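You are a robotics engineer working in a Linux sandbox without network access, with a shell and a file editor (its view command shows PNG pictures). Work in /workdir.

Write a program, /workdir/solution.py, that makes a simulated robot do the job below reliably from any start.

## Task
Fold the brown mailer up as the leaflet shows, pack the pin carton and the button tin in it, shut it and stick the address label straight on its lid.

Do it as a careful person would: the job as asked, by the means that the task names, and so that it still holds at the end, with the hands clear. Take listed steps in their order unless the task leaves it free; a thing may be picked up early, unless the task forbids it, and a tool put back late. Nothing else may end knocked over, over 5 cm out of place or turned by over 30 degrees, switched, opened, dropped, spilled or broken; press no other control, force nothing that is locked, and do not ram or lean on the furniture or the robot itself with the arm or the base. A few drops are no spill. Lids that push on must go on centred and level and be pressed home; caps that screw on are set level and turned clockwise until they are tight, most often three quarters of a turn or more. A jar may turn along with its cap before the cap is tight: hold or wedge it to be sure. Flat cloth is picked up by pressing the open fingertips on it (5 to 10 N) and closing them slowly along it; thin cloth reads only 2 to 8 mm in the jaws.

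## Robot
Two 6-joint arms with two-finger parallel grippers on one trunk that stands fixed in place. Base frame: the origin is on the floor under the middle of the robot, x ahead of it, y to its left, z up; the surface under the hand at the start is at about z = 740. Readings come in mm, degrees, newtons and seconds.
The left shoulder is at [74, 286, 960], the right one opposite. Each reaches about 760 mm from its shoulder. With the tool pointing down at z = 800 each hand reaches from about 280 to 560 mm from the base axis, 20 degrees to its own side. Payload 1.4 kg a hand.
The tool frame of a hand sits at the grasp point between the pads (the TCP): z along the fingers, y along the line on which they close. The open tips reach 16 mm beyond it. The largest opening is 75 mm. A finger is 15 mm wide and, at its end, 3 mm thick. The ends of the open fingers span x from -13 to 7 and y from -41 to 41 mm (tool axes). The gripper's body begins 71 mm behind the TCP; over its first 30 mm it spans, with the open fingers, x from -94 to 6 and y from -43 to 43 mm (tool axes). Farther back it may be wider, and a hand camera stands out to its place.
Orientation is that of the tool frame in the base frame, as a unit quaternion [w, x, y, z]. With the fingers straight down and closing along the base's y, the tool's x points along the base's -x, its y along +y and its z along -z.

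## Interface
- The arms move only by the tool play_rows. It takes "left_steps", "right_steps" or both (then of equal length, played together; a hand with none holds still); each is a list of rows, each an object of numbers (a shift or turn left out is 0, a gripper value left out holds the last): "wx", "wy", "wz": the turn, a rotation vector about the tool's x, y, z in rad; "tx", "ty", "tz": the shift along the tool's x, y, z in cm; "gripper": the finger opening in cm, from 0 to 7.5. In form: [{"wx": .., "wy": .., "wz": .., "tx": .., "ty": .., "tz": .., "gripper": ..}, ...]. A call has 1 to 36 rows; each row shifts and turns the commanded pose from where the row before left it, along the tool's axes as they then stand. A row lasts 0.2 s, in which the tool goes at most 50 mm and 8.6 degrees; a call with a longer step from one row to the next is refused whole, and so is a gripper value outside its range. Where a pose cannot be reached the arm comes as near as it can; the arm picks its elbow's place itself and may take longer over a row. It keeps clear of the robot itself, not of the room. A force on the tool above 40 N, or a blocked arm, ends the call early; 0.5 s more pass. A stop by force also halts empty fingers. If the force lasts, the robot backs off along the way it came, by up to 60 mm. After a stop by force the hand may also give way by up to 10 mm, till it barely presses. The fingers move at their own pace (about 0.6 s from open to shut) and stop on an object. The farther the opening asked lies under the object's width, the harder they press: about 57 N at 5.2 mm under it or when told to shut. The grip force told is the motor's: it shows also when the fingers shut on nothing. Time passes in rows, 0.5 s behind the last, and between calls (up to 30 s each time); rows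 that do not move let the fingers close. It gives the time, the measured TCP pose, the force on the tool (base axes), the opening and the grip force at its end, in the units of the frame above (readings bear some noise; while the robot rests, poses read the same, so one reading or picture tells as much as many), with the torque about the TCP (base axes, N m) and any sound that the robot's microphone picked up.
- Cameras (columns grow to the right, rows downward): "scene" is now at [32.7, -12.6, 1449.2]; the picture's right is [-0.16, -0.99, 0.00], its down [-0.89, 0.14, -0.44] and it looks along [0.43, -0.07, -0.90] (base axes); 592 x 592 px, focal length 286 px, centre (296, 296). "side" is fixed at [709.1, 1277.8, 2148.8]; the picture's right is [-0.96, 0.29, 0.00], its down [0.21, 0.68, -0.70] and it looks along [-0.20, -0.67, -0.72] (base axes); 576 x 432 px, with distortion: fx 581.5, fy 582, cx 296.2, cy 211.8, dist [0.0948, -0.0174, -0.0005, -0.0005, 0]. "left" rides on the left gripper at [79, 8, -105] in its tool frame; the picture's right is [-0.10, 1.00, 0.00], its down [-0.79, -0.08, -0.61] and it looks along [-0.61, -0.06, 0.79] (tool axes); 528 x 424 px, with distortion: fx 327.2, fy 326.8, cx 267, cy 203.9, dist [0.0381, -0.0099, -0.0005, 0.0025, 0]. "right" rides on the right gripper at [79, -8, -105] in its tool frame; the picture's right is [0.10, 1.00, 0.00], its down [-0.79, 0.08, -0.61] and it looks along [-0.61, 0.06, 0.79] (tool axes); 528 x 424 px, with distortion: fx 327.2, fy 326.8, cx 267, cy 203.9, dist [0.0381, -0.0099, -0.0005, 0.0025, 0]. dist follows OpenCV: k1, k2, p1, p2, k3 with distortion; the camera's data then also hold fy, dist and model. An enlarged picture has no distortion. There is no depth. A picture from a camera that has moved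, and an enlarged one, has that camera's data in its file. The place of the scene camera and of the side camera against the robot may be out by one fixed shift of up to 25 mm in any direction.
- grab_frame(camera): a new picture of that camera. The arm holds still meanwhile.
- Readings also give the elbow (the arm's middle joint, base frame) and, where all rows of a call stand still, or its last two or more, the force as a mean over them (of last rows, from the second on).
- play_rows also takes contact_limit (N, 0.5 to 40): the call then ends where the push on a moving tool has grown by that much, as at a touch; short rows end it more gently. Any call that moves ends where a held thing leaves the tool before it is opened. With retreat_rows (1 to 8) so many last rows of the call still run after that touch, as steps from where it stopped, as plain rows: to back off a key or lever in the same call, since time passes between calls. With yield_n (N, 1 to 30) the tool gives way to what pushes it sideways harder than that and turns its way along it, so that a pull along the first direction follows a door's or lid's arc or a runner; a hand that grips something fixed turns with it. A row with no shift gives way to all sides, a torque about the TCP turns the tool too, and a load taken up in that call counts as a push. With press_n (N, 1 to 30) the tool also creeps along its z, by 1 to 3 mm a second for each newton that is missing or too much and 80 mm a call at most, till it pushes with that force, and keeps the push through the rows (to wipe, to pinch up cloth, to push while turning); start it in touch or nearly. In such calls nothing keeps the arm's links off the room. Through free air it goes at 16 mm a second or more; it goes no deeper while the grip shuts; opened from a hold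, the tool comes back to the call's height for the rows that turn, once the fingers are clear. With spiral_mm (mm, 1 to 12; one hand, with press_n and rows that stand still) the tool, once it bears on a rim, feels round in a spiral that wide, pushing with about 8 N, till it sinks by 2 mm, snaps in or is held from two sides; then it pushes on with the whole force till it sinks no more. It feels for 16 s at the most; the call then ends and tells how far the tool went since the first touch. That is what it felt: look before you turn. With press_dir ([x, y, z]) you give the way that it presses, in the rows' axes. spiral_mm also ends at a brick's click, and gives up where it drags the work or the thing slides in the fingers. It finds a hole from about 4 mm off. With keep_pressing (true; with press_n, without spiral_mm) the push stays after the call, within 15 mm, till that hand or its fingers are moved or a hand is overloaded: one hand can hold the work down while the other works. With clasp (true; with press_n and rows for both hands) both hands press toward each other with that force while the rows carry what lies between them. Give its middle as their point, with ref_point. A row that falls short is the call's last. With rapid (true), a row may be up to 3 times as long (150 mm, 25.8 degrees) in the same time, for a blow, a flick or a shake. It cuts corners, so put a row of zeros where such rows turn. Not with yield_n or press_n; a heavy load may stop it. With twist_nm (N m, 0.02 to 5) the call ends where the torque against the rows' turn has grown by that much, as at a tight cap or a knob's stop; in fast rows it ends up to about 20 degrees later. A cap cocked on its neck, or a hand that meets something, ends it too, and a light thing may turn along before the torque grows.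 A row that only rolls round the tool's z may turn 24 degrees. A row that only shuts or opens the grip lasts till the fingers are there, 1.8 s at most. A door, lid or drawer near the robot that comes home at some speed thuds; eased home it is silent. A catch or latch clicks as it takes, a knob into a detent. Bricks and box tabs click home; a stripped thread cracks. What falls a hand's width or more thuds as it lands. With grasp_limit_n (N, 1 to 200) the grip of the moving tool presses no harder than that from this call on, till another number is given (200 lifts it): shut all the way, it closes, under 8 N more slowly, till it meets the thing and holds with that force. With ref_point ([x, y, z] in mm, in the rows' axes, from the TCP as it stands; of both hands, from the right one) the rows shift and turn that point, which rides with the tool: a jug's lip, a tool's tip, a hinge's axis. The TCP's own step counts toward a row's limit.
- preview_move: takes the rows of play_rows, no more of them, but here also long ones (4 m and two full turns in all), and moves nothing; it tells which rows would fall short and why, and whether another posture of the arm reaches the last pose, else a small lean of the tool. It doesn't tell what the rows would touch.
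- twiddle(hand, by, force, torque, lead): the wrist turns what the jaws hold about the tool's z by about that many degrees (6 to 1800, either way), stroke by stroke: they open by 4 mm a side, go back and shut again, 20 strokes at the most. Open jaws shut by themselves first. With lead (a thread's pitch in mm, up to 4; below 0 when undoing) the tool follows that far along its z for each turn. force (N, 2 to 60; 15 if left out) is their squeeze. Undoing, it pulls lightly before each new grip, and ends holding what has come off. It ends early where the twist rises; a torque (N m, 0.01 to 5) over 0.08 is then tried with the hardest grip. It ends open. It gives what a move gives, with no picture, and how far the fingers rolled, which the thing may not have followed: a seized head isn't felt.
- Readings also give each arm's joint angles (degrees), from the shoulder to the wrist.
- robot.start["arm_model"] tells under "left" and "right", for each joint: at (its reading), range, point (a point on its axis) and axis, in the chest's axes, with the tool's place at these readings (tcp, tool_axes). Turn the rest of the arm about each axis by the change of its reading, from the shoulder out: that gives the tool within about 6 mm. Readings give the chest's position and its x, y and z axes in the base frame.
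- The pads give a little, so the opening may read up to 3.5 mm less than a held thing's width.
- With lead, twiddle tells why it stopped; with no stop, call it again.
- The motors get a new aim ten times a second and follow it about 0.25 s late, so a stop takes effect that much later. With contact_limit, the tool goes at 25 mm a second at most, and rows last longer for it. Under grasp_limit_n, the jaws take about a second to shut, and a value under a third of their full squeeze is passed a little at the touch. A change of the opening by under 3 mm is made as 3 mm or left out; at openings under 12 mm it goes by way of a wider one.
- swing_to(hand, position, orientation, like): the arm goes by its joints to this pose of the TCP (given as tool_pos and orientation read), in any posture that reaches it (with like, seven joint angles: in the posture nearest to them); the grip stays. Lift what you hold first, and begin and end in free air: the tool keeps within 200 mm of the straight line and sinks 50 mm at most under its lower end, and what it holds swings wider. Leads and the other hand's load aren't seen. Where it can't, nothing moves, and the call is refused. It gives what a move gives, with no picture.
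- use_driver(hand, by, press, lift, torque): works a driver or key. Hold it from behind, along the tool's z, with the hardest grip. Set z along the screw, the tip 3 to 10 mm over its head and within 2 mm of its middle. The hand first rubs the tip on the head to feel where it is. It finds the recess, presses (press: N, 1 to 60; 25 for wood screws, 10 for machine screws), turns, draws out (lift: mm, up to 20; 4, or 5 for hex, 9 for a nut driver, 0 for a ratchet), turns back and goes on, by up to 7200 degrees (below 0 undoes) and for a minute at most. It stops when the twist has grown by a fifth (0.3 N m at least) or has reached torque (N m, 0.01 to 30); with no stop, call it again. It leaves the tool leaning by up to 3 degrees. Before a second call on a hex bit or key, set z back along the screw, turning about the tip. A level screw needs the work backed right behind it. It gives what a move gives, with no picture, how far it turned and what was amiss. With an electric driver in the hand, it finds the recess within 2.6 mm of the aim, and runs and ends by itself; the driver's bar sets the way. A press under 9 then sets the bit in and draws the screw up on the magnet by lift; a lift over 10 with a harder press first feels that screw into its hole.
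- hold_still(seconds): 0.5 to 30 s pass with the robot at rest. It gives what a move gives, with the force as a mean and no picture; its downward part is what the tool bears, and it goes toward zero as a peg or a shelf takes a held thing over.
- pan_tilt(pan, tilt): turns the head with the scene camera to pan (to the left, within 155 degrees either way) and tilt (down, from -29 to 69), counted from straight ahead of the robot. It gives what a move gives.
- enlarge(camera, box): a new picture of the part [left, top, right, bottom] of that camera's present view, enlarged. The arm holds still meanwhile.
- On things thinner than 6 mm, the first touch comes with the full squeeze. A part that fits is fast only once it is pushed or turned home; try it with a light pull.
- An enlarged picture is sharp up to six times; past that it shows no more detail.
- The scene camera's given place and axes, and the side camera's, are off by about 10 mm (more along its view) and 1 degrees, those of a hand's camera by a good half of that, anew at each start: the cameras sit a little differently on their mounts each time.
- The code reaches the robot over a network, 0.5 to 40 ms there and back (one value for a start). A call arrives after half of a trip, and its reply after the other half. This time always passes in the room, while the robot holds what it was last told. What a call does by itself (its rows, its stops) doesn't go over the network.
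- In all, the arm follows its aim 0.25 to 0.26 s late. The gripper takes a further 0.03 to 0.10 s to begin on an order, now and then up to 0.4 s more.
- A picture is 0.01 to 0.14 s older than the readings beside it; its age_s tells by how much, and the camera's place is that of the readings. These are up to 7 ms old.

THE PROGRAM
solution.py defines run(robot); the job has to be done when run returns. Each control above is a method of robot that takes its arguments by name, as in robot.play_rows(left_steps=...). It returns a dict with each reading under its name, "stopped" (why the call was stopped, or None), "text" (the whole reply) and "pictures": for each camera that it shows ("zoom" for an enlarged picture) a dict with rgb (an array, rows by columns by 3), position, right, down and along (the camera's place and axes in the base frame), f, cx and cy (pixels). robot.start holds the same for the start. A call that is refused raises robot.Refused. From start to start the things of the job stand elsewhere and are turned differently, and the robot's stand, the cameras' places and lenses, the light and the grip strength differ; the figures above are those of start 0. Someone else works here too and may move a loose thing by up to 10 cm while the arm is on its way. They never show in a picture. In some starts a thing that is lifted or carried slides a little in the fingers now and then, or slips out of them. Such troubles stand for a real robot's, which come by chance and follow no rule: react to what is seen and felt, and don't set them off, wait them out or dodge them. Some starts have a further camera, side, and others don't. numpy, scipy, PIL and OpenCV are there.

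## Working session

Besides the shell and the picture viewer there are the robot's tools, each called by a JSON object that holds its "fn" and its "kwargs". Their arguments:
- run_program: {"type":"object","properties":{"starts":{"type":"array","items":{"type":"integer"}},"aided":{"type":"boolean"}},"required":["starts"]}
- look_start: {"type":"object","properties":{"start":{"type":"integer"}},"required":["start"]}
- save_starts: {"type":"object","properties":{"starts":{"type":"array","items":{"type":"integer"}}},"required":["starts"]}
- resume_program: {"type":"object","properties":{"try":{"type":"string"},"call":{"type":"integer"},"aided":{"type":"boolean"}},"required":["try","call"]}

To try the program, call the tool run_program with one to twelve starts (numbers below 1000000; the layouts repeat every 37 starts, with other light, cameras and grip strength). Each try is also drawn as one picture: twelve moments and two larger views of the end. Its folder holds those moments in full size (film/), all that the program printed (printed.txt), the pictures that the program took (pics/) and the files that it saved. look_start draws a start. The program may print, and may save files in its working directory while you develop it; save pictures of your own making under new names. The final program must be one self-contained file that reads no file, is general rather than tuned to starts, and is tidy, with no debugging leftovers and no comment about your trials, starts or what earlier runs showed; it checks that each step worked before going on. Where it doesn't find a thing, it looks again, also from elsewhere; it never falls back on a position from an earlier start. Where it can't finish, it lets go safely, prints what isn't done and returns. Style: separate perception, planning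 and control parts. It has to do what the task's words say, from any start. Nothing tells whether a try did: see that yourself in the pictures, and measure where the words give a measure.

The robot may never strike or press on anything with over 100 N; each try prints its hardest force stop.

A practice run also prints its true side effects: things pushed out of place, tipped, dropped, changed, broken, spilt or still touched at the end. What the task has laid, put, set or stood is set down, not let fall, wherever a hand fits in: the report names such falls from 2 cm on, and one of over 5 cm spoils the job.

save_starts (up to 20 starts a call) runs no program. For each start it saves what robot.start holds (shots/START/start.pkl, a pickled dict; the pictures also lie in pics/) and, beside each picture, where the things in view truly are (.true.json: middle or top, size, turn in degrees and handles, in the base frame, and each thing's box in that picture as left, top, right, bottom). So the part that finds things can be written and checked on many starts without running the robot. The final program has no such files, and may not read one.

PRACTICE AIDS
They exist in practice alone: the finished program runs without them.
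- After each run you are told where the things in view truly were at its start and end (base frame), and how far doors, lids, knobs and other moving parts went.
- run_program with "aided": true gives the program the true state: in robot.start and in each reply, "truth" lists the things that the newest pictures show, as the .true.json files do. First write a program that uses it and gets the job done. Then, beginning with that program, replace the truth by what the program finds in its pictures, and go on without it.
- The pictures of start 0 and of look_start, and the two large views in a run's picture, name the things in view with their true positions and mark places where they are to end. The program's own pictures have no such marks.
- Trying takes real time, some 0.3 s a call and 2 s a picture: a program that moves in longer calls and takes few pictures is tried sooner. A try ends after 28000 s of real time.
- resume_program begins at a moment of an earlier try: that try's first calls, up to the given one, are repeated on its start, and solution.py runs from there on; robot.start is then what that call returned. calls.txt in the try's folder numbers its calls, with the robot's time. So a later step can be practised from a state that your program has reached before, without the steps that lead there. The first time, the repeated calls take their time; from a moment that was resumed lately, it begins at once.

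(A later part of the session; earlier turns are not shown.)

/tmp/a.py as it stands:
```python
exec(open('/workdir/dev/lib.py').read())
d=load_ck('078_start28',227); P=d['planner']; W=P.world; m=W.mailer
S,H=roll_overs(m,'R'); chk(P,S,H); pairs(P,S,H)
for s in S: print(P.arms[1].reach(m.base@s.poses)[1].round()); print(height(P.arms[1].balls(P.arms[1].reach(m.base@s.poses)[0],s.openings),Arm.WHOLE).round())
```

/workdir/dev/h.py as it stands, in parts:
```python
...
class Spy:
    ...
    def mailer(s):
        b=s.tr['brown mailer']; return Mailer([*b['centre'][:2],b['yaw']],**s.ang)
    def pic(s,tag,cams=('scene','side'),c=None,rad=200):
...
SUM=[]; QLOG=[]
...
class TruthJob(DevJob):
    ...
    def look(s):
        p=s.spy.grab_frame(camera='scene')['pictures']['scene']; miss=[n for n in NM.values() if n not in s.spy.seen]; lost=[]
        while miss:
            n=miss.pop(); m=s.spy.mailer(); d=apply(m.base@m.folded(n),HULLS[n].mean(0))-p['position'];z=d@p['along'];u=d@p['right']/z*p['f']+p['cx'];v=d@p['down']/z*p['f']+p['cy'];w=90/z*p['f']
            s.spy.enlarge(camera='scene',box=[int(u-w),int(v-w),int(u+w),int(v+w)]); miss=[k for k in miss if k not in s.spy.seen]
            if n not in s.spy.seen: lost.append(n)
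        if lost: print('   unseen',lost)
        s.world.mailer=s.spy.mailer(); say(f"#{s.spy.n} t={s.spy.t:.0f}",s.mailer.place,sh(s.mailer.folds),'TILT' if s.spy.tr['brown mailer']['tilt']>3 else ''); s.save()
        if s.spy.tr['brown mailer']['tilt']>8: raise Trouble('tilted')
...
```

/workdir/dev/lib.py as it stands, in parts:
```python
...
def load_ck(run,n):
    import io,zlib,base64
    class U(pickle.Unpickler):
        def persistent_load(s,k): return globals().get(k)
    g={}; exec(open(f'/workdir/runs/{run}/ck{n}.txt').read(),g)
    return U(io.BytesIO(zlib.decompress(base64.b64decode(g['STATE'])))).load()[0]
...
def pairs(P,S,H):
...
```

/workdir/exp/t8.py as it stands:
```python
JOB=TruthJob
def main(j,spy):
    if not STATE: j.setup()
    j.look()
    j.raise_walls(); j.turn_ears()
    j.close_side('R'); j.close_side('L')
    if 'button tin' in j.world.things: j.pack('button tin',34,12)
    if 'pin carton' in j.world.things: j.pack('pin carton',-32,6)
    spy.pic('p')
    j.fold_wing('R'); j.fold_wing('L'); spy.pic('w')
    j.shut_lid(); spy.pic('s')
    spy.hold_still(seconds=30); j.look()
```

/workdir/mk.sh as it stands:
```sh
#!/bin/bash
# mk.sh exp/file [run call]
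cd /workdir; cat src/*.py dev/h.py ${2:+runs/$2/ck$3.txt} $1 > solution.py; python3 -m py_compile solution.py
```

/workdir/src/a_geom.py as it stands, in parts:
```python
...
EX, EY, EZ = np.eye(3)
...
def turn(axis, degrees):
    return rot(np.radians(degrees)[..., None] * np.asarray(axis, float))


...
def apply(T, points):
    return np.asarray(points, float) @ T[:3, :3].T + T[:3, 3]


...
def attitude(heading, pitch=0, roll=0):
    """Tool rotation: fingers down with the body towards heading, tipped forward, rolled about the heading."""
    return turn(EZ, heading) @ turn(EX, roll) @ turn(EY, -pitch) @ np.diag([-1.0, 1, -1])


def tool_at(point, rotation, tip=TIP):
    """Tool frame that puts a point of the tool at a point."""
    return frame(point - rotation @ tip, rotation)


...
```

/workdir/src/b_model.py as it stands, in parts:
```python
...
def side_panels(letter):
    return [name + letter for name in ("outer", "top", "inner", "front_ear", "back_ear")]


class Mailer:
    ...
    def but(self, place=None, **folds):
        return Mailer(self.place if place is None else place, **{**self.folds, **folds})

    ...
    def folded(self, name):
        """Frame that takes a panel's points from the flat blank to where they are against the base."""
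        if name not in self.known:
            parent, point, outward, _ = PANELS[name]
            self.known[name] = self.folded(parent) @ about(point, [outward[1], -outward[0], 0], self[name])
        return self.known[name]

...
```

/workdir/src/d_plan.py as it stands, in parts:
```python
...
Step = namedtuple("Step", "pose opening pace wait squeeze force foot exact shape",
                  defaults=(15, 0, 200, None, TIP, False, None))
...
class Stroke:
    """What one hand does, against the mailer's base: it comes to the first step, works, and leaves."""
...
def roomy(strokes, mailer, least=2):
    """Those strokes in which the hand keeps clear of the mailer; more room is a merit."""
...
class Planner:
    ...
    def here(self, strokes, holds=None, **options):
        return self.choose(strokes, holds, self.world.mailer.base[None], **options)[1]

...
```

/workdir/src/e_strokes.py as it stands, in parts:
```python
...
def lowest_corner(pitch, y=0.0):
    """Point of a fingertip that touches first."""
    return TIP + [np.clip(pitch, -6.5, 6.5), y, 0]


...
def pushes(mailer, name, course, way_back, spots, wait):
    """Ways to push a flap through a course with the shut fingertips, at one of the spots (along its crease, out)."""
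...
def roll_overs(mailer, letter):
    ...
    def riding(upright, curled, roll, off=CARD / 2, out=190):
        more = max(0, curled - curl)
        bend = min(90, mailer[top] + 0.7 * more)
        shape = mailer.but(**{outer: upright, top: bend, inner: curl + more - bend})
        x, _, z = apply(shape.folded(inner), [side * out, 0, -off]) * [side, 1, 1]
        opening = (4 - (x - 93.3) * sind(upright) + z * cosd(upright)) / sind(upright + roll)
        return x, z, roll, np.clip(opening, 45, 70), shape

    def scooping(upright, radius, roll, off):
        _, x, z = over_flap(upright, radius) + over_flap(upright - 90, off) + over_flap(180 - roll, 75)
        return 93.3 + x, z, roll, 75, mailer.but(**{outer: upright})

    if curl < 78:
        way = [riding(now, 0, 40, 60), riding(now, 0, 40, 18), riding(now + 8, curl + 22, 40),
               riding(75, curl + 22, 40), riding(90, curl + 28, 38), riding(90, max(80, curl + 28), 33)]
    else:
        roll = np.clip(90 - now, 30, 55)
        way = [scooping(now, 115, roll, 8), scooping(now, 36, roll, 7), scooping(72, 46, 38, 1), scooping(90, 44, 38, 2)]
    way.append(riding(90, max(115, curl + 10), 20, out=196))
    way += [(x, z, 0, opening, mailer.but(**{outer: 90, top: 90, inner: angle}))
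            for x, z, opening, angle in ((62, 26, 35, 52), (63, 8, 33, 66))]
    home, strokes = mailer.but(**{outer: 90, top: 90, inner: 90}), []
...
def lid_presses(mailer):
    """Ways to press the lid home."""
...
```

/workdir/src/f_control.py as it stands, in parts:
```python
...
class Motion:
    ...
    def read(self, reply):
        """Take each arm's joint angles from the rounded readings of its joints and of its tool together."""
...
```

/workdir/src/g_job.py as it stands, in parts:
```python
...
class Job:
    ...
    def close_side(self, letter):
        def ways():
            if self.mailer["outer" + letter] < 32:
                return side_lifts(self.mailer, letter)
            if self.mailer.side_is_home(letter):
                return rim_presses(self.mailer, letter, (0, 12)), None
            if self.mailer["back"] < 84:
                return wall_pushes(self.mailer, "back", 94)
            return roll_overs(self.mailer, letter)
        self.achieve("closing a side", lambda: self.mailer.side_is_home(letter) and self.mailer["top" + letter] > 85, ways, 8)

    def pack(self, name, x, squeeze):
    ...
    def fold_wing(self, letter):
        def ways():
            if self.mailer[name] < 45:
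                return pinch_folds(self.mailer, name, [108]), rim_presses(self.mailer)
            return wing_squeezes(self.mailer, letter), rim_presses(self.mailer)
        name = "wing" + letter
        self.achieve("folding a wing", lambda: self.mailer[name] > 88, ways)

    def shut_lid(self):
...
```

```bash
cd /workdir && python3 - <<'E'
s=open('src/e_strokes.py').read()
s=s.replace("way = [riding(now, 0, 40, 60), riding(now, 0, 40, 18)","way = [riding(now, 0, 40, 40, 225), riding(now, 0, 40, 18)")
open('src/e_strokes.py','w').write(s)
E
python3 /tmp/a.py | cut -c1-200; ./mk.sh exp/t8.py 078_start28 227
```

```text
2 14 True ('right', array([-0.5,  0.6, -0.6])) [  0.7   0.1  -0.7 -66.3 -59.1  43. ]
(76.0, (8, 51, 36), 'right', array([-0.5,  0.6, -0.6]), array([  0.7,   0.1,  -0.7, -66.3, -59.1,  43. ]))
(25.0, (27, 30, 36), 'right', array([-0.5,  0.6, -0.6]), array([  0.7,   0.1,  -0.7, -11.3, -59.1,  43. ]))
(22.0, (7, 51, 51), 'right', array([-0.5,  0.6, -0.6]), array([  0.4,   0.1,  -0.9, -61.8, -59.5,  46.2]))
(-38.0, (7, 51, 51), 'right', array([-0.5,  0.6, -0.6]), array([  0.4,   0.1,  -0.9,  -6.8, -59.5,  46.2]))
[46. 49. 51. 52. 53. 54. 59. 70. 69. 67. 67. 68. 68. 67. 67. 67. 68. 68. 67. 67. 67. 68. 68. 67. 67. 67. 68. 63.]
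[37. 29. 57. 71. 71. 48. 34. 33. 15. 19. 19. 23. 23. 21. 13. 19. 23. 23. 21. 13. 19. 23. 23. 21. 13. 17. 23. 92.]
[45. 42. 42. 42. 44. 45. 50. 60. 60. 58. 58. 58. 58. 58. 58. 58. 58. 58. 58. 58. 58. 58. 58. 58. 58. 58. 59. 63.]
[37. 29. 57. 71. 71. 48. 34. 33. 16. 20. 19. 23. 24. 22. 14. 19. 23. 24. 22. 14. 19. 23. 24. 22. 14. 17. 23. 92.]
```

{"fn": "resume_program", "kwargs": {"try": "078_start28", "call": 227, "aided": true}}

```text
start 28: the program ran to its end; ended at 1100 s after 177 calls; force stops 0; side effects: none; picture: runs/079_start28/film.png
truly, at the start (base frame, mm): brown mailer middle [403.0, -1.0, 741.0], turned -98.0 degrees; pin carton middle [676.0, 223.0, 748.0], turned -140.0 degrees; brown mailer inside top [406.0, -2.0, 743.0], turned -98.0 degrees; button tin middle [388.0, 336.0, 748.0], turned 18.0 degrees; address label middle [608.0, -337.0, 815.0], turned -78.0 degrees; brown mailer right front ear middle [307.0, -103.0, 741.0], turned to -0.0 degrees (shut 90.0, open 0.0); brown mailer left front ear middle [337.0, 122.0, 741.0], turned to -0.0 degrees (shut 90.0, open 0.0); brown mailer right outer wall middle [386.0, -123.0, 741.0], turned to -0.0 degrees (shut 90.0, open 0.0); brown mailer left wall top middle [423.0, 152.0, 741.0], turned to 0.0 degrees (shut 90.0, open 0.0); brown mailer left inner wall middle [427.0, 184.0, 741.0], turned to 0.0 degrees (shut 90.0, open 0.0); brown mailer left outer wall middle [419.0, 120.0, 741.0], turned to -0.0 degrees (shut 90.0, open 0.0); brown mailer right wall top middle [382.0, -155.0, 741.0], turned to 0.0 degrees (shut 90.0, open 0.0); brown mailer front wall middle [321.0, 10.0, 741.0], turned to -0.0 degrees (shut 90.0, open 0.0); brown mailer right inner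 wall middle [378.0, -186.0, 741.0], turned to 0.0 degrees (shut 90.0, open 0.0); brown mailer right back ear middle [468.0, -125.0, 741.0], turned to 0.0 degrees (shut 90.0, open 0.0); brown mailer left back ear middle [498.0, 101.0, 741.0], turned to 0.0 degrees (shut 90.0, open 0.0)
truly, at the end (base frame, mm): brown mailer middle [427.0, 4.0, 741.0], turned -86.0 degrees; pin carton middle [676.0, 223.0, 748.0], turned -140.0 degrees; brown mailer inside top [431.0, 4.0, 743.0], turned -86.0 degrees; button tin middle [388.0, 336.0, 748.0], turned 18.0 degrees; address label middle [608.0, -337.0, 815.0], turned -78.0 degrees; brown mailer left wall top middle [421.0, 94.0, 800.0], turned to 83.7 degrees (shut 90.0, open 0.0); brown mailer left front ear middle [391.0, 92.0, 769.0], turned to 89.5 degrees (shut 90.0, open 0.0); brown mailer left lid wing middle [474.0, 111.0, 853.0], turned to 1.4 degrees (shut 90.0, open 0.0); brown mailer left inner wall middle [421.0, 90.0, 772.0], turned to 95.5 degrees (shut 90.0, open 0.0); brown mailer left outer wall middle [420.0, 97.0, 771.0], turned to 89.5 degrees (shut 90.0, open 0.0); brown mailer left back ear middle [451.0, 96.0, 769.0], turned to 89.5 degrees (shut 90.0, open 0.0); brown mailer front wall middle [373.0, 0.0, 770.0], turned to 90.6 degrees (shut 90.0, open 0.0); brown mailer lid middle [482.0, 8.0, 852.0], turned to -0.3 degrees (shut 90.0, open 0.0); brown mailer tuck flap middle [483.0, 8.0, 930.0], turned to -0.0 degrees (shut 90.0, open 0.0); brown mailer back wall middle [481.0, 8.0, 771.0], turned to 89.5 degrees (shut 90.0, open 0.0); brown mailer right wall top middle [433.0, -86.0, 799.0], turned to 92.5 degrees (shut 90.0, open 0.0)
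truly, parts that move: brown mailer right front ear turns from 90 (shut) to 0 (open) degrees: -0 at the start, -11.1 to 140.3 on the way, 89.5 at the end; brown mailer left front ear turns from 90 (shut) to 0 (open) degrees: -0 at the start, -11.1 to 151.5 on the way, 89.5 at the end; brown mailer right outer wall turns from 90 (shut) to 0 (open) degrees: -0 at the start, -7 to 90.4 on the way, 89.5 at the end; brown mailer left wall top turns from 90 (shut) to 0 (open) degrees: 0 at the start, -0.1 to 99.1 on the way, 83.7 at the end; brown mailer left inner wall turns from 90 (shut) to 0 (open) degrees: 0 at the start, 0 to 105.7 on the way, 95.5 at the end; brown mailer left outer wall turns from 90 (shut) to 0 (open) degrees: -0 at the start, -0 to 90.4 on the way, 89.5 at the end; brown mailer right wall top turns from 90 (shut) to 0 (open) degrees: 0 at the start, -2.1 to 99.1 on the way, 92.5 at the end; brown mailer front wall turns from 90 (shut) to 0 (open) degrees: -0 at the start, -0 to 141.7 on the way, 90.6 at the end
  43.] cpu=1
   ! 252 ['heard: click, click']
   unseen ['wingR', 'front_earR', 'back_earR', 'innerR', 'outerR']
#267 t=866 [432.   3. -87.] front=91 back=89 oR=90 tR=81 iR=98 beR=90 feR=90 beL=92 feL=70 
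  do left z=[ 0.   0.6 -0.8] at=[ 88. -53. 136.] n=7  cpu=1
   unseen ['wingL', 'back_earL', 'innerL', 'topL', 'outerL']
#278 t=883 [432.   3. -87.] front=91 back=89 oR=90 tR=94 iR=86 beR=90 feR=90 beL=92 feL=70 
  do left z=[ 0.6  0.7 -0.4] at=[-233.  -61.   86.] n=16 hold [ 90. -18.  48.] cpu=2
   unseen ['wingL', 'back_earL', 'innerL', 'topL', 'outerL']
#302 t=934 [432.   2. -86.] front=88 back=89 oR=90 tR=92 iR=87 beR=90 feR=89 oL=45 beL=92 feL=88 
  do left z=[ 0.5  0.6 -0.6] at=[-242.   -8.   66.] n=28 hold [ 11. -56.  43.] cpu=2
   ! 316 ['heard: click, click']
   unseen ['wingL', 'front_earL', 'back_earL', 'innerL', 'outerL']
#332 t=1002 [426.   4. -86.] front=91 back=90 oR=90 tR=92 iR=87 beR=90 feR=90 oL=90 tL=83 iL=96 beL=90 feL=90 
  do left z=[ 0.2  0.6 -0.8] at=[-103.  -53.  135.] n=7  cpu=3
   unseen ['wingR', 'front_earR', 'back_earR', 'innerR', 'outerR']
#346 t=1025 [427.   3. -86.] front=91 back=90 oR=90 tR=92 iR=87 beR=90 feR=90 oL=90 tL=83 iL=96 beL=90 feL=90 
  do left z=[ 0.2  0.6 -0.8] at=[-103.  -53.  135.] n=7  cpu=3
   unseen ['wingR', 'front_earR', 'back_earR', 'innerR', 'outerR']
#358 t=1041 [426.   4. -86.] front=91 back=90 oR=90 tR=92 iR=87 beR=90 feR=90 oL=90 tL=84 iL=96 beL=90 feL=90 
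  do left z=[ 0.2  0.6 -0.8] at=[-103.  -53.  135.] n=7  cpu=3
   unseen ['wingR', 'front_earR', 'back_earR', 'innerR', 'outerR']
#371 t=1058 [426.   4. -86.] front=91 back=90 oR=90 tR=92 iR=87 beR=90 feR=90 oL=90 tL=84 iL=96 beL=90 feL=90 
  do left z=[ 0.2  0.6 -0.8] at=[-103.  -53.  135.] n=7  cpu=3
   unseen ['wingR', 'front_earR', 'back_earR', 'innerR', 'outerR']
#381 t=1070 [426.   4. -86.] front=91 back=90 oR=90 tR=92 iR=87 beR=90 feR=90 oL=90 tL=84 iL=96 beL=90 feL=90 
  do left z=[ 0.2  0.6 -0.8] at=[-103.  -53.  135.] n=7  cpu=3
   unseen ['wingR', 'front_earR', 'back_earR', 'innerR', 'outerR']
#391 t=1084 [427.   4. -86.] front=91 back=90 oR=90 tR=92 iR=87 beR=90 feR=90 oL=90 tL=84 iL=96 beL=90 feL=90 
  do left z=[ 0.2  0.6 -0.8] at=[-103.  -53.  135.] n=7  cpu=4
   unseen ['wingR', 'front_earR', 'back_earR', 'innerR', 'outerR']
#404 t=1100 [427.   4. -86.] front=91 back=90 oR=90 tR=92 iR=87 beR=90 feR=90 oL=90 tL=84 iL=96 beL=90 feL=90 
Trouble(what + " did not work")
<run_path>.Trouble: closing a side did not work

real 402 cpu 4
```

```bash
cd /workdir && python3 - <<'E'
s=open('dev/h.py').read()
a=s.index("        p=s.spy.grab_frame(camera='scene')['pictures']"); b=s.index("        s.world.mailer=s.spy.mailer(); say")
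s=s[:a]+"        s.spy.hold_still(seconds=0.5)\n"+s[b:]
open('dev/h.py','w').write(s)
s=open('src/g_job.py').read()
s=s.replace(' and self.mailer["top" + letter] > 85','')
open('src/g_job.py','w').write(s)
E
cat > exp/t9.py <<'E'
JOB=TruthJob
def main(j,spy):
    global VERBOSE
    VERBOSE=True
    if 'button tin' in j.world.things: j.pack('button tin',34,12)
    spy.pic('t')
    if 'pin carton' in j.world.things: j.pack('pin carton',-32,6)
    spy.pic('p')
E
./mk.sh exp/t9.py 079_start28 332
```

```text
(no output)
```

{"fn": "resume_program", "kwargs": {"try": "079_start28", "call": 332, "aided": true}}

```text
start 28: the program ran to its end; ended at 1108 s after 53 calls; force stops 0; side effects: none; picture: runs/080_start28/film.png
truly, at the start (base frame, mm): brown mailer middle [403.0, -1.0, 741.0], turned -98.0 degrees; pin carton middle [676.0, 223.0, 748.0], turned -140.0 degrees; brown mailer inside top [406.0, -2.0, 743.0], turned -98.0 degrees; button tin middle [388.0, 336.0, 748.0], turned 18.0 degrees; address label middle [608.0, -337.0, 815.0], turned -78.0 degrees; brown mailer right front ear middle [307.0, -103.0, 741.0], turned to -0.0 degrees (shut 90.0, open 0.0); brown mailer left front ear middle [337.0, 122.0, 741.0], turned to -0.0 degrees (shut 90.0, open 0.0); brown mailer right outer wall middle [386.0, -123.0, 741.0], turned to -0.0 degrees (shut 90.0, open 0.0); brown mailer left wall top middle [423.0, 152.0, 741.0], turned to 0.0 degrees (shut 90.0, open 0.0); brown mailer left inner wall middle [427.0, 184.0, 741.0], turned to 0.0 degrees (shut 90.0, open 0.0); brown mailer left outer wall middle [419.0, 120.0, 741.0], turned to -0.0 degrees (shut 90.0, open 0.0); brown mailer right wall top middle [382.0, -155.0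, 741.0], turned to 0.0 degrees (shut 90.0, open 0.0); brown mailer front wall middle [321.0, 10.0, 741.0], turned to -0.0 degrees (shut 90.0, open 0.0); brown mailer right inner wall middle [378.0, -186.0, 741.0], turned to 0.0 degrees (shut 90.0, open 0.0); brown mailer right back ear middle [468.0, -125.0, 741.0], turned to 0.0 degrees (shut 90.0, open 0.0); brown mailer left back ear middle [498.0, 101.0, 741.0], turned to 0.0 degrees (shut 90.0, open 0.0)
truly, at the end (base frame, mm): brown mailer middle [427.0, 3.0, 741.0], turned -86.0 degrees; pin carton middle [425.0, 36.0, 751.0], turned -176.0 degrees; brown mailer inside top [431.0, 4.0, 743.0], turned -86.0 degrees; button tin middle [434.0, -32.0, 751.0], turned 4.0 degrees; address label middle [608.0, -337.0, 815.0], turned -78.0 degrees; brown mailer lid middle [482.0, 8.0, 852.0], turned to -0.3 degrees (shut 90.0, open 0.0); brown mailer left wall top middle [420.0, 93.0, 800.0], turned to 83.3 degrees (shut 90.0, open 0.0); brown mailer front wall middle [373.0, -1.0, 770.0], turned to 90.7 degrees (shut 90.0, open 0.0); brown mailer left inner wall middle [420.0, 90.0, 772.0], turned to 95.9 degrees (shut 90.0, open 0.0); brown mailer tuck flap middle [483.0, 8.0, 930.0], turned to -0.0 degrees (shut 90.0, open 0.0); brown mailer left outer wall middle [419.0, 97.0, 771.0], turned to 89.6 degrees (shut 90.0, open 0.0); brown mailer back wall middle [481.0, 8.0, 771.0], turned to 89.5 degrees (shut 90.0, open 0.0); brown mailer left back ear middle [450.0, 96.0, 769.0], turned to 89.5 degrees (shut 90.0, open 0.0); brown mailer right wall top middle [433.0, -86.0, 799.0], turned to 92.5 degrees (shut 90.0, open 0.0); brown mailer right inner wall middle [433.0, -83.0, 771.0], turned to 86.8 degrees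 (shut 90.0, open 0.0); brown mailer right outer wall middle [434.0, -90.0, 771.0], turned to 89.5 degrees (shut 90.0, open 0.0)
truly, parts that move: brown mailer right front ear turns from 90 (shut) to 0 (open) degrees: -0 at the start, -0 to 89.9 on the way, 89.5 at the end; brown mailer left front ear turns from 90 (shut) to 0 (open) degrees: -0 at the start, -0 to 90.3 on the way, 89.5 at the end; brown mailer right outer wall turns from 90 (shut) to 0 (open) degrees: -0 at the start, -0 to 90.4 on the way, 89.5 at the end; brown mailer left wall top turns from 90 (shut) to 0 (open) degrees: 0 at the start, -0.1 to 99.1 on the way, 83.3 at the end; brown mailer left inner wall turns from 90 (shut) to 0 (open) degrees: 0 at the start, 0 to 105.7 on the way, 95.9 at the end; brown mailer left outer wall turns from 90 (shut) to 0 (open) degrees: -0 at the start, -0 to 90.4 on the way, 89.6 at the end; brown mailer right wall top turns from 90 (shut) to 0 (open) degrees: 0 at the start, 0 to 99.1 on the way, 92.5 at the end; brown mailer front wall turns from 90 (shut) to 0 (open) degrees: -0 at the start, -0 to 91.3 on the way, 90.7 at the end
 0. -1. -3.] w=57/0 B=[0. 0.],0,0 
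    348 l tip=[ 28.  -8. 103.] e=[ 2.  2. -1.] F=[ 3.  3. -2.] w=57/0 B=[0. 0.],0,0 
#349 t=1042 [426.   4. -86.] front=91 back=90 oR=90 tR=92 iR=87 beR=90 feR=90 oL=90 tL=83 iL=96 beL=90 feL=90 
   button tin [434.0, -31.0, 751.0] 4.0 0 in mailer [35.5  5.5  9.6] 90
#354 t=1043 [426.   4. -86.] front=91 back=90 oR=90 tR=92 iR=87 beR=90 feR=90 oL=90 tL=83 iL=96 beL=90 feL=90 
   pin carton [676.0, 223.0, 748.0] -140.0 0 in mailer [-201.   264.7    6.6] -54
  do left z=[ 0.   0.7 -0.7] at=[-201.  259.   81.] n=8  cpu=1
    359 l tip=[-201.  269.   25.] e=[-0. -1. -2.] F=[ 2.  9. -4.] w=26/0 B=[0. 0.],0,0 
    360 l tip=[-202.  263.   17.] e=[ 1.  6. 10.] F=[-2. -9.  8.] w=26/0 B=[0. 0.],0,0 
    361 l tip=[-201.  262.   15.] e=[ 3. 15. 14.] F=[-1.  1.  8.] w=26/0 B=[0. 0.],0,0 
    362 l tip=[-214.  109.   17.] e=[ 2. 21. 13.] F=[-0.  5.  3.] w=26/0 B=[0. 0.],0,0 
    363 l tip=[-214.  110.   18.] e=[ 0. 12.  8.] F=[-1. -1.  1.] w=26/0 B=[0. 0.],0,0 
    364 l tip=[-213.  110.   19.] e=[-2.  0. -0.] F=[-1. -0. -3.] w=26/0 B=[0. 0.],0,0 
    365 l tip=[-213.  110.   69.] e=[-1. -0. -1.] F=[-0.  0. -3.] w=26/0 B=[0. 0.],0,0 
#366 t=1070 [426.   4. -86.] front=91 back=90 oR=90 tR=92 iR=87 beR=90 feR=90 oL=90 tL=83 iL=96 beL=90 feL=90 
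   pin carton [524.0, 224.0, 748.0] -140.0 0 in mailer [-212.6  113.1    6.6] -54
  do left z=[-0.3  0.4 -0.9] at=[-208.  107.   79.] n=5  cpu=1
    371 l tip=[-212.  118.   32.] e=[1. 5. 3.] F=[-1. -2. -1.] w=75/0 B=[0. 0.],0,0 
    372 l tip=[-213.  115.    8.] e=[0. 2. 3.] F=[-1. -1.  2.] w=75/0 B=[0. 0.],0,0 
    373 l tip=[-213.  116.    8.] e=[0. 3. 3.] F=[-0. -1.  1.] w=51/7 B=[0. 0.],0,0 
    374 l tip=[-214.  113.   28.] e=[-1. -0.  0.] F=[ 1.  5. -3.] w=51/7 B=[0. 0.],0,0 
  grip 51.2 6.9
    377 l tip=[-32.   2.  75.] e=[-0. -1. -0.] F=[-0.  0.  2.] w=51/6 B=[0. 0.],0,0 
    378 l tip=[-32.   3.  17.] e=[ 0. -0. -1.] F=[ 0. -1.  1.] w=51/7 B=[0. 0.],0,0 
    379 l tip=[-33.   2.  10.] e=[-0. -1.  2.] F=[-4. -5. 10.] w=51/6 B=[0. 0.],0,0 
    380 l tip=[-32.   3.  10.] e=[0. 1. 1.] F=[-3. -2.  2.] w=59/0 B=[1. 1.],0,0 
    381 l tip=[-33.   2.  30.] e=[-1. -0. -2.] F=[-0.  1. -4.] w=59/0 B=[1. 1.],0,0 
    382 l tip=[-25. -11. 101.] e=[-0. -0. -3.] F=[-0.  1. -3.] w=59/0 B=[1. 1.],0,0 
#383 t=1108 [427.   3. -86.] front=91 back=90 oR=90 tR=92 iR=87 beR=90 feR=90 oL=90 tL=83 iL=96 beL=90 feL=90 
   pin carton [425.0, 36.0, 751.0] -176.0 0 in mailer [-33.1   0.3   9.6] -90
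real 76 cpu 3
```

```bash
cd /workdir && cat > exp/t9.py <<'E'
JOB=TruthJob
def main(j,spy):
    global VERBOSE
    VERBOSE=True
    try:
        j.fold_wing('R'); spy.pic('r'); j.fold_wing('L'); spy.pic('w')
        j.shut_lid()
    finally:
        spy.pic('s'); print('\n'.join(x[:9]+x[x.find('feL'):] for x in SUM))
E
./mk.sh exp/t9.py 080_start28 383
```

```text
(no output)
```

{"fn": "resume_program", "kwargs": {"try": "080_start28", "call": 383, "aided": true}}

```text
start 28: the program ran to its end; ended at 2040 s after 416 calls; force stops 0; side effects: none; picture: runs/081_start28/film.png
truly, at the start (base frame, mm): brown mailer middle [403.0, -1.0, 741.0], turned -98.0 degrees; pin carton middle [676.0, 223.0, 748.0], turned -140.0 degrees; brown mailer inside top [406.0, -2.0, 743.0], turned -98.0 degrees; button tin middle [388.0, 336.0, 748.0], turned 18.0 degrees; address label middle [608.0, -337.0, 815.0], turned -78.0 degrees; brown mailer right front ear middle [307.0, -103.0, 741.0], turned to -0.0 degrees (shut 90.0, open 0.0); brown mailer left front ear middle [337.0, 122.0, 741.0], turned to -0.0 degrees (shut 90.0, open 0.0); brown mailer right outer wall middle [386.0, -123.0, 741.0], turned to -0.0 degrees (shut 90.0, open 0.0); brown mailer left wall top middle [423.0, 152.0, 741.0], turned to 0.0 degrees (shut 90.0, open 0.0); brown mailer left inner wall middle [427.0, 184.0, 741.0], turned to 0.0 degrees (shut 90.0, open 0.0); brown mailer left outer wall middle [419.0, 120.0, 741.0], turned to -0.0 degrees (shut 90.0, open 0.0); brown mailer right wall top middle [382.0, -155.0, 741.0], turned to 0.0 degrees (shut 90.0, open 0.0); brown mailer front wall middle [321.0, 10.0, 741.0], turned to -0.0 degrees (shut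 90.0, open 0.0); brown mailer right inner wall middle [378.0, -186.0, 741.0], turned to 0.0 degrees (shut 90.0, open 0.0); brown mailer right back ear middle [468.0, -125.0, 741.0], turned to 0.0 degrees (shut 90.0, open 0.0); brown mailer left back ear middle [498.0, 101.0, 741.0], turned to 0.0 degrees (shut 90.0, open 0.0)
truly, at the end (base frame, mm): brown mailer middle [540.0, -90.0, 741.0], turned -70.0 degrees; pin carton middle [527.0, -56.0, 751.0], turned -161.0 degrees; button tin middle [548.0, -123.0, 751.0], turned 16.0 degrees; address label middle [608.0, -337.0, 815.0], turned -78.0 degrees; brown mailer right lid wing middle [565.0, -163.0, 816.0], turned to 103.0 degrees (shut 90.0, open 0.0); brown mailer right wall top middle [570.0, -175.0, 799.0], turned to 91.3 degrees (shut 90.0, open 0.0); brown mailer right front ear middle [542.0, -185.0, 769.0], turned to 89.5 degrees (shut 90.0, open 0.0); brown mailer right outer wall middle [572.0, -178.0, 771.0], turned to 89.5 degrees (shut 90.0, open 0.0); brown mailer tuck flap middle [489.0, -109.0, 862.0], turned to 43.6 degrees (shut 90.0, open 0.0); brown mailer lid middle [551.0, -86.0, 832.0], turned to 51.3 degrees (shut 90.0, open 0.0); brown mailer front wall middle [489.0, -109.0, 770.0], turned to 89.8 degrees (shut 90.0, open 0.0); label feeder middle [648.0, -329.0, 777.0], turned -78.0 degrees; brown mailer back wall middle [590.0, -72.0, 771.0], turned to 90.5 degrees (shut 90.0, open 0.0); brown mailer left lid wing middle [512.0, -18.0, 816.0], turned to 102.7 degrees (shut 90.0, open 0.0); brown mailer left wall top middle [509.0, -5.0, 800.0], turned to 83.5 degrees (shut 90.0, open 0.0); brown mailer left front ear middle [480.0, -16.0, 769.0], turned to 89.5 degrees (shut 90.0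, open 0.0)
truly, parts that move: brown mailer right front ear turns from 90 (shut) to 0 (open) degrees: -0 at the start, -0 to 90 on the way, 89.5 at the end; brown mailer left front ear turns from 90 (shut) to 0 (open) degrees: -0 at the start, -0 to 90 on the way, 89.5 at the end; brown mailer right outer wall turns from 90 (shut) to 0 (open) degrees: -0 at the start, -0 to 90.4 on the way, 89.5 at the end; brown mailer left wall top turns from 90 (shut) to 0 (open) degrees: 0 at the start, 0 to 83.8 on the way, 83.5 at the end; brown mailer left inner wall turns from 90 (shut) to 0 (open) degrees: 0 at the start, 0 to 97.3 on the way, 95.7 at the end; brown mailer left outer wall turns from 90 (shut) to 0 (open) degrees: -0 at the start, -0 to 90.4 on the way, 89.6 at the end; brown mailer right wall top turns from 90 (shut) to 0 (open) degrees: 0 at the start, 0 to 93 on the way, 91.3 at the end; brown mailer front wall turns from 90 (shut) to 0 (open) degrees: -0 at the start, -0 to 90.8 on the way, 89.8 at the end
 2. -1.] w=0/39 B=[0. 0.],-1,0 lid=51
    771 r tip=[94. -8. 65.] e=[0. 0. 2.] F=[-2. -5.  0.] w=0/38 B=[0. 0.],-1,0 
    772 r tip=[94. -9. 68.] e=[ 0. -1. -3.] F=[ 1. -0. -2.] w=0/38 B=[0. 0.],-1,0 
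    773 r tip=[125. -43. 108.] e=[ 0. -1. -3.] F=[ 4.  6. -2.] w=0/38 B=[0. 0.],-1,0 
#774 t=1986 [539. -90. -70.] front=90 back=90 lid=51 tuck=44 oR=90 tR=91 iR=88 beR=90 feR=90 wR=103 oL=90 tL=84 iL=96 beL=90 feL=90 wL=103 
  do left z=[ 0.4  0.5 -0.8] at=[-22. -83. 218.] n=11 hold [102. -19.  73.] cpu=29
    779 r tip=[95. -9. 72.] e=[1. 1. 1.] F=[-0. -1.  0.] w=0/38 B=[0. 0.],0,0 
    780 r tip=[ 93. -12.  65.] e=[-1. -2.  2.] F=[1. 2. 1.] w=0/38 B=[0. 0.],0,0 
    781 r tip=[ 94. -17.  56.] e=[-18.  28.  39.] F=[ 1.  3. 20.] w=0/37 B=[0. 0.],0,0 
    783 l tip=[  1. -59. 144.] e=[ 1. -1.  0.] F=[-9. -4. -1.] w=0/37 B=[0. 0.],0,0 
    784 l tip=[  1. -57. 127.] e=[ 2. -0.  3.] F=[-2. -1.  2.] w=0/37 B=[0. 0.],0,0 
    785 l tip=[  1. -57. 125.] e=[2. 0. 3.] F=[ 0. -0.  2.] w=0/37 B=[0. 0.],0,0 
    786 l tip=[  2. -56. 113.] e=[ 4. -1.  4.] F=[-0. -1.  2.] w=0/38 B=[0. 0.],0,0 lid=57
    787 l tip=[  0. -51. 106.] e=[ 4. -3.  2.] F=[-9. -6.  2.] w=0/37 B=[0. 0.],0,0 lid=62
    788 l tip=[  1. -42. 100.] e=[ 4. -5.  2.] F=[-7. -5.  2.] w=0/37 B=[0. 1.],0,0 tuck=44 lid=69
    789 l tip=[  0. -45.  84.] e=[ 3. -5. -1.] F=[ 0. -3.  4.] w=0/38 B=[0. 1.],0,0 lid=79
    790 l tip=[  0. -47.  75.] e=[ 2. -4.  1.] F=[-1. -3.  4.] w=0/37 B=[0. 1.],0,0 lid=83
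    791 l tip=[ -0. -52.  76.] e=[ 2.  3. -0.] F=[ 7.  2. -2.] w=0/37 B=[0. 1.],0,0 lid=81
    792 l tip=[-16. -72. 136.] e=[ 2.  2. -2.] F=[ 4.  2. -2.] w=0/37 B=[0. 1.],0,0 lid=51
    794 r tip=[ 95. -11.  64.] e=[1. 0. 1.] F=[1. 3. 0.] w=0/38 B=[0. 1.],0,0 
    795 r tip=[ 94. -12.  70.] e=[-0. -1. -1.] F=[-0. -0. -4.] w=0/38 B=[0. 1.],0,0 
    796 r tip=[123. -47. 110.] e=[-1. -2. -2.] F=[ 1.  3. -1.] w=0/38 B=[0. 1.],0,0 
#797 t=2040 [540. -90. -70.] front=90 back=90 lid=51 tuck=44 oR=90 tR=91 iR=88 beR=90 feR=90 wR=103 oL=90 tL=84 iL=96 beL=90 feL=90 wL=103 
#413 t=11feL=90 
#430 t=12feL=90 
#463 t=12feL=90 
#477 t=13feL=90 
#506 t=13feL=90 
#525 t=14feL=90 
#539 t=14feL=90 
#573 t=15feL=90 wL=58 
#588 t=15feL=90 wL=58 
#620 t=16feL=90 wL=103 
#647 t=16feL=90 wL=103 
#681 t=17feL=90 wL=103 
#705 t=18feL=90 wL=103 
#729 t=18feL=90 wL=103 
#751 t=19feL=90 wL=103 
#774 t=19feL=90 wL=103 
#797 t=20feL=90 wL=103 
ouble(what + " did not work")
<run_path>.Trouble: shutting the lid did not work

real 1116 cpu 29
```

```bash
cd /workdir && grep -E "^#|do |!" runs/081_start28/printed.txt | sed -E 's/(front|back|[oti][RL]|[bf]e[RL])=[0-9]+ //g' | cut -c1-110 | head -30; grep -E "^ +(69[0-9]|70[0-2]) " runs/081_start28/printed.txt | cut -c1-140
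```

```text
  do right z=[-0.8  0.  -0.5] at=[185.  52. 170.] n=17 hold [-102.  -19.   73.] cpu=1
#413 t=1182 [ 550.   -1. -158.] wR=-2 
  do left z=[ 0.   0.5 -0.9] at=[ 90. -57. 123.] n=13  cpu=2
#430 t=1214 [ 529.  -44. -130.] wR=-2 
  do right z=[-0.7 -0.  -0.7] at=[174.  56. 184.] n=17 hold [-99. -19.  75.] cpu=2
#463 t=1288 [ 527.  -43. -132.] wR=56 
  do left z=[ 0.   0.5 -0.9] at=[-90. -57. 123.] n=10  cpu=4
#477 t=1314 [ 530.  -41. -130.] wR=56 
  do right z=[-0.8 -0.  -0.5] at=[179.  49. 160.] n=16 hold [-99. -19.  75.] cpu=4
#506 t=1388 [ 530.  -41. -130.] wR=103 
  do left z=[ 0.   0.5 -0.9] at=[-90. -57. 123.] n=13  cpu=6
#525 t=1416 [551. -80. -91.] wR=103 
  do left z=[ 0.   0.5 -0.9] at=[-90. -57. 123.] n=10  cpu=8
#539 t=1441 [550. -78. -90.] wR=103 
  do left z=[ 0.9  0.  -0.3] at=[-193.   47.  153.] n=17 hold [100. -14.  75.] cpu=8
#573 t=1522 [549. -78. -90.] wR=103 wL=58 
  do left z=[ 0.   0.6 -0.8] at=[-90. -75. 111.] n=10  cpu=10
#588 t=1554 [529. -96. -80.] wR=103 wL=58 
  do left z=[ 0.8  0.  -0.5] at=[-179.   47.  160.] n=16 hold [100. -14.  75.] cpu=10
#620 t=1631 [ 529. -100.  -80.] wR=103 wL=103 
  do left z=[ 0.7 -0.  -0.7] at=[-61. -52.  93.] n=20  cpu=12
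#647 t=1676 [ 507. -100.  -70.] wR=103 wL=103 
  do left z=[ 0.7  0.  -0.7] at=[-86.  48. 253.] n=17 hold [ 99. -19.  75.] cpu=12
#681 t=1756 [ 508. -100.  -69.] tuck=40 wR=103 wL=103 
  do right z=[-0.1  0.6 -0.8] at=[  3.  19. 274.] n=11 hold [-102.  -15.   73.] cpu=16
#705 t=1817 [538. -91. -69.] lid=38 tuck=44 wR=103 wL=103 
  do left z=[ 0.6  0.3 -0.8] at=[-30. -51. 240.] n=11 hold [102. -19.  73.] cpu=19
#729 t=1878 [538. -91. -69.] lid=48 tuck=44 wR=103 wL=103 
  do left z=[ 0.4  0.5 -0.8] at=[-22. -78. 224.] n=11 hold [102. -19.  73.] cpu=22
#751 t=1931 [539. -90. -69.] lid=51 tuck=44 wR=103 wL=103 
    691 r tip=[  0.  50. 201.] e=[ 0. -2.  1.] F=[-0. -0.  2.] w=0/37 B=[0. 0.],0,0 
    692 r tip=[  2.  37. 185.] e=[ 2.  1. -2.] F=[-0.  5.  1.] w=0/38 B=[0. 0.],0,0 tuck=42
    693 r tip=[  2.  12. 180.] e=[2. 5. 2.] F=[-0.  7.  1.] w=0/37 B=[0. 0.],0,1 tuck=44 lid=8
    694 r tip=[  2. -20. 153.] e=[2. 9. 7.] F=[-0.  3.  3.] w=0/37 B=[0. 0.],0,0 tuck=63 lid=26
    695 r tip=[  2. -45. 122.] e=[5. 3. 3.] F=[-0. -1.  5.] w=0/37 B=[2. 8.],0,0 tuck=67 lid=46
    696 r tip=[  2. -58. 104.] e=[5. 2. 2.] F=[ 0. -1.  4.] w=0/38 B=[ 2. 29.],0,0 tuck=60 lid=57
    697 r tip=[  2. -63.  91.] e=[5. 0. 2.] F=[ 0. -1.  4.] w=0/37 B=[ 1. 31.],0,0 tuck=59 lid=64
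    698 r tip=[  2. -66.  81.] e=[5. 1. 2.] F=[-0. -0.  4.] w=0/38 B=[ 1. 31.],0,0 tuck=57 lid=69
    699 r tip=[  0. -77.  82.] e=[3. 3. 2.] F=[ 0.  4. -2.] w=0/37 B=[ 1. 31.],0,0 tuck=50 lid=67
    700 r tip=[   4. -102.  142.] e=[4. 3. 0.] F=[-0.  3. -2.] w=0/37 B=[ 1. 32.],0,0 tuck=44 lid=38
    702 l tip=[-95. -46.  59.] e=[-1.  0. -1.] F=[ 1. -1. -3.] w=0/36 B=[ 2. 31.],0,0 
```

View /workdir/runs/081_start28/m.png

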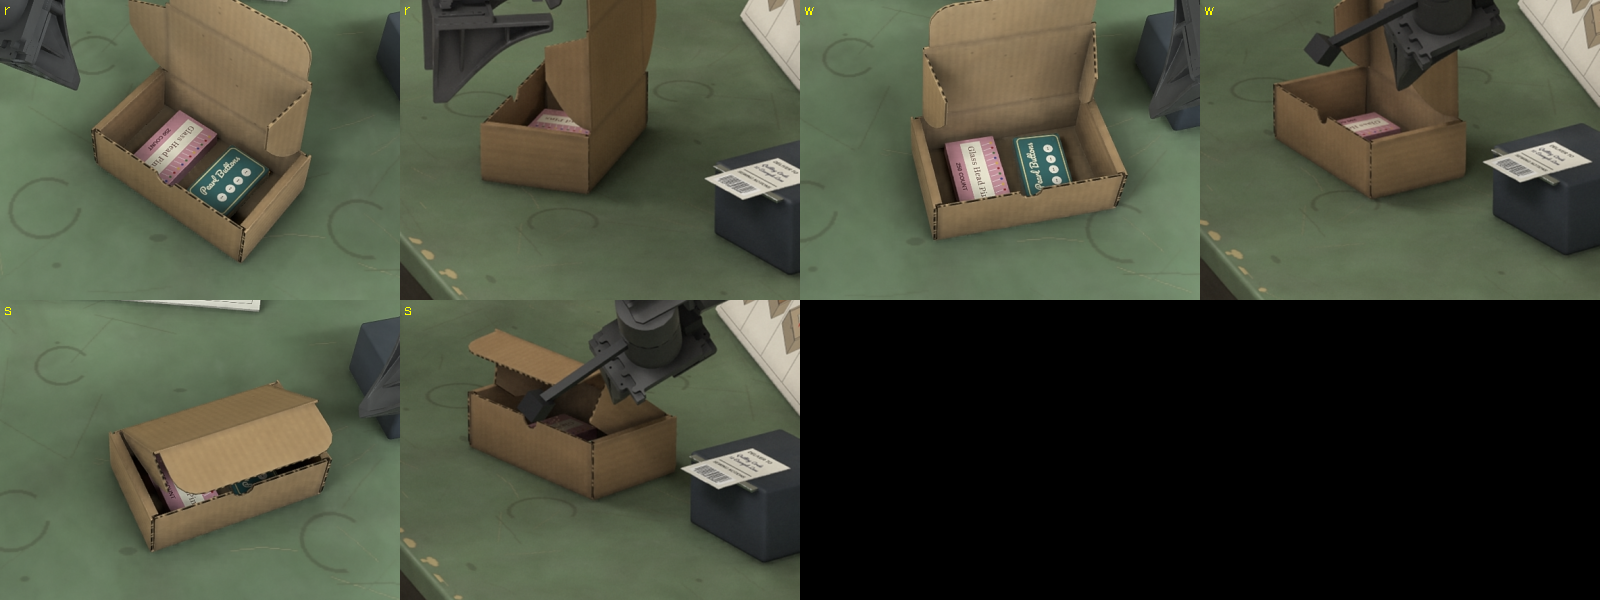

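```bash
cd /workdir && cat > exp/t9.py <<'E'
JOB=TruthJob
def rims(m,F=14):
    S=[]
    for s,y,heading,pitch,lean in product((1,-1),(38,),(90,-90),(0,10,20),(8,16)):
        R = turn(EY, lean * s) @ attitude(heading, pitch); x=88*s
        above, near, on = (Step(tool_at(np.array([x, y, z]) - back * R[:, 2], R, lowest_corner(pitch)), 0) for z, back in ((70, 60), (68, 0), (60, 0)))
        S.append(Stroke([above, near._replace(exact=True), on._replace(pace=3), on._replace(pace=5, force=-F * EZ)], [on._replace(pace=5), near, above], [x, y, 0], side_panels("R" if s>0 else "L"),-pitch-lean))
    return roomy(S,m)
def main(j,spy):
    global VERBOSE
    VERBOSE=True
    m=j.mailer
    S=[]
    for pitch,h in product((22,30),(90,70,110)):
        def at(L,T,off=0,up=0,F=0,wait=0):
            s=m.but(lid=L,tuck=T); p=apply(s.folded('tuck'),[0,268.7,0])
            return Step(tool_at(p-off*EY+up*EZ,attitude(h,pitch),np.array([-17,0,4.])),0,8,wait,force=F*EY,shape=s)
        S.append(Stroke([at(51,44,20,40),at(51,44,12),at(51,44),at(53,60,F=.7),at(52,80,F=1.2),at(48,100,F=1.6),at(46,110,F=1.7,wait=2)],[at(50,80,F=.5),at(51,66),at(51,66,15),at(51,66,25,60)],(),['tuck']))
    j.perform(j.planner.here(S,rims(m))); j.look(); m=j.mailer
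    course=[m.but(lid=L,tuck=T) for L,T in ((58,74),(57,90),(54,108),(62,110),(69,108))]
    j.perform(j.planner.here(pushes(m,'tuck',course,[m.but(lid=68,tuck=103)],[(0,36)],1),rims(m))); j.look(); spy.pic('t')
    if j.mailer['tuck']>90:
        j.perform(j.planner.here(lid_presses(j.mailer))); j.look(); spy.hold_still(seconds=15); j.look(); spy.pic('s')
E
cat > /tmp/a.py <<'E'
exec(open('/workdir/dev/lib.py').read())
TruthJob=0
exec(open('/workdir/exp/t9.py').read())
d=load_ck('081_start28',797); P=d['planner']; W=P.world; m=W.mailer
class J:
    planner=P; mailer=m
    def perform(s,p): print(p and (p.arm.hand,p.stroke.poses[2][:3,2],p.hold and p.hold.poses[2][:3,2]))
    def look(s): s.mailer=W.mailer=m.but(tuck=64) if s.mailer is m else m.but(lid=68,tuck=102)
class Sp:
    def __getattr__(s,k): return lambda *a,**k:0
main(J(),Sp())
E
python3 /tmp/a.py; ./mk.sh exp/t9.py 081_start28 797
```

```text
None
None
('right', array([ 0. ,  0.4, -0.9]), None)
```

```bash
cd /workdir && cat >> /tmp/a.py <<'E'
h=P.here
def here(S,H=None):
    print(len(S),h(S) is not None,H and len(H),H and h(H) is not None)
    if H: pairs(P,S,H)
    return h(S,H)
P.here=here; W.mailer=m
main(J(),Sp())
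E
python3 /tmp/a.py
```

```text
None
None
('right', array([ 0. ,  0.4, -0.9]), None)
6 True [] []
None
0 False [] []
None
23 True None None
('right', array([ 0. ,  0.4, -0.9]), None)
```

```bash
cd /workdir && sed -i 's/(38,),(90,-90),(0,10,20),(8,16))/(44,),(90,-90),(0,10,20),(10,16))/; s/x=88\*s/x=89*s/; s/(69,108))\]/(67,108))]/; s/lid=68,tuck=103)\],\[(0,36)\]/lid=66,tuck=103)],[(0,31)]/' exp/t9.py && python3 /tmp/a.py | head -3; ./mk.sh exp/t9.py 081_start28 797
```

```text
('right', array([ 0. ,  0.5, -0.9]), array([ 0.3,  0.3, -0.9]))
('right', array([-0.1,  0.6, -0.8]), array([ 0.3,  0.3, -0.9]))
('right', array([ 0. ,  0.4, -0.9]), None)
```

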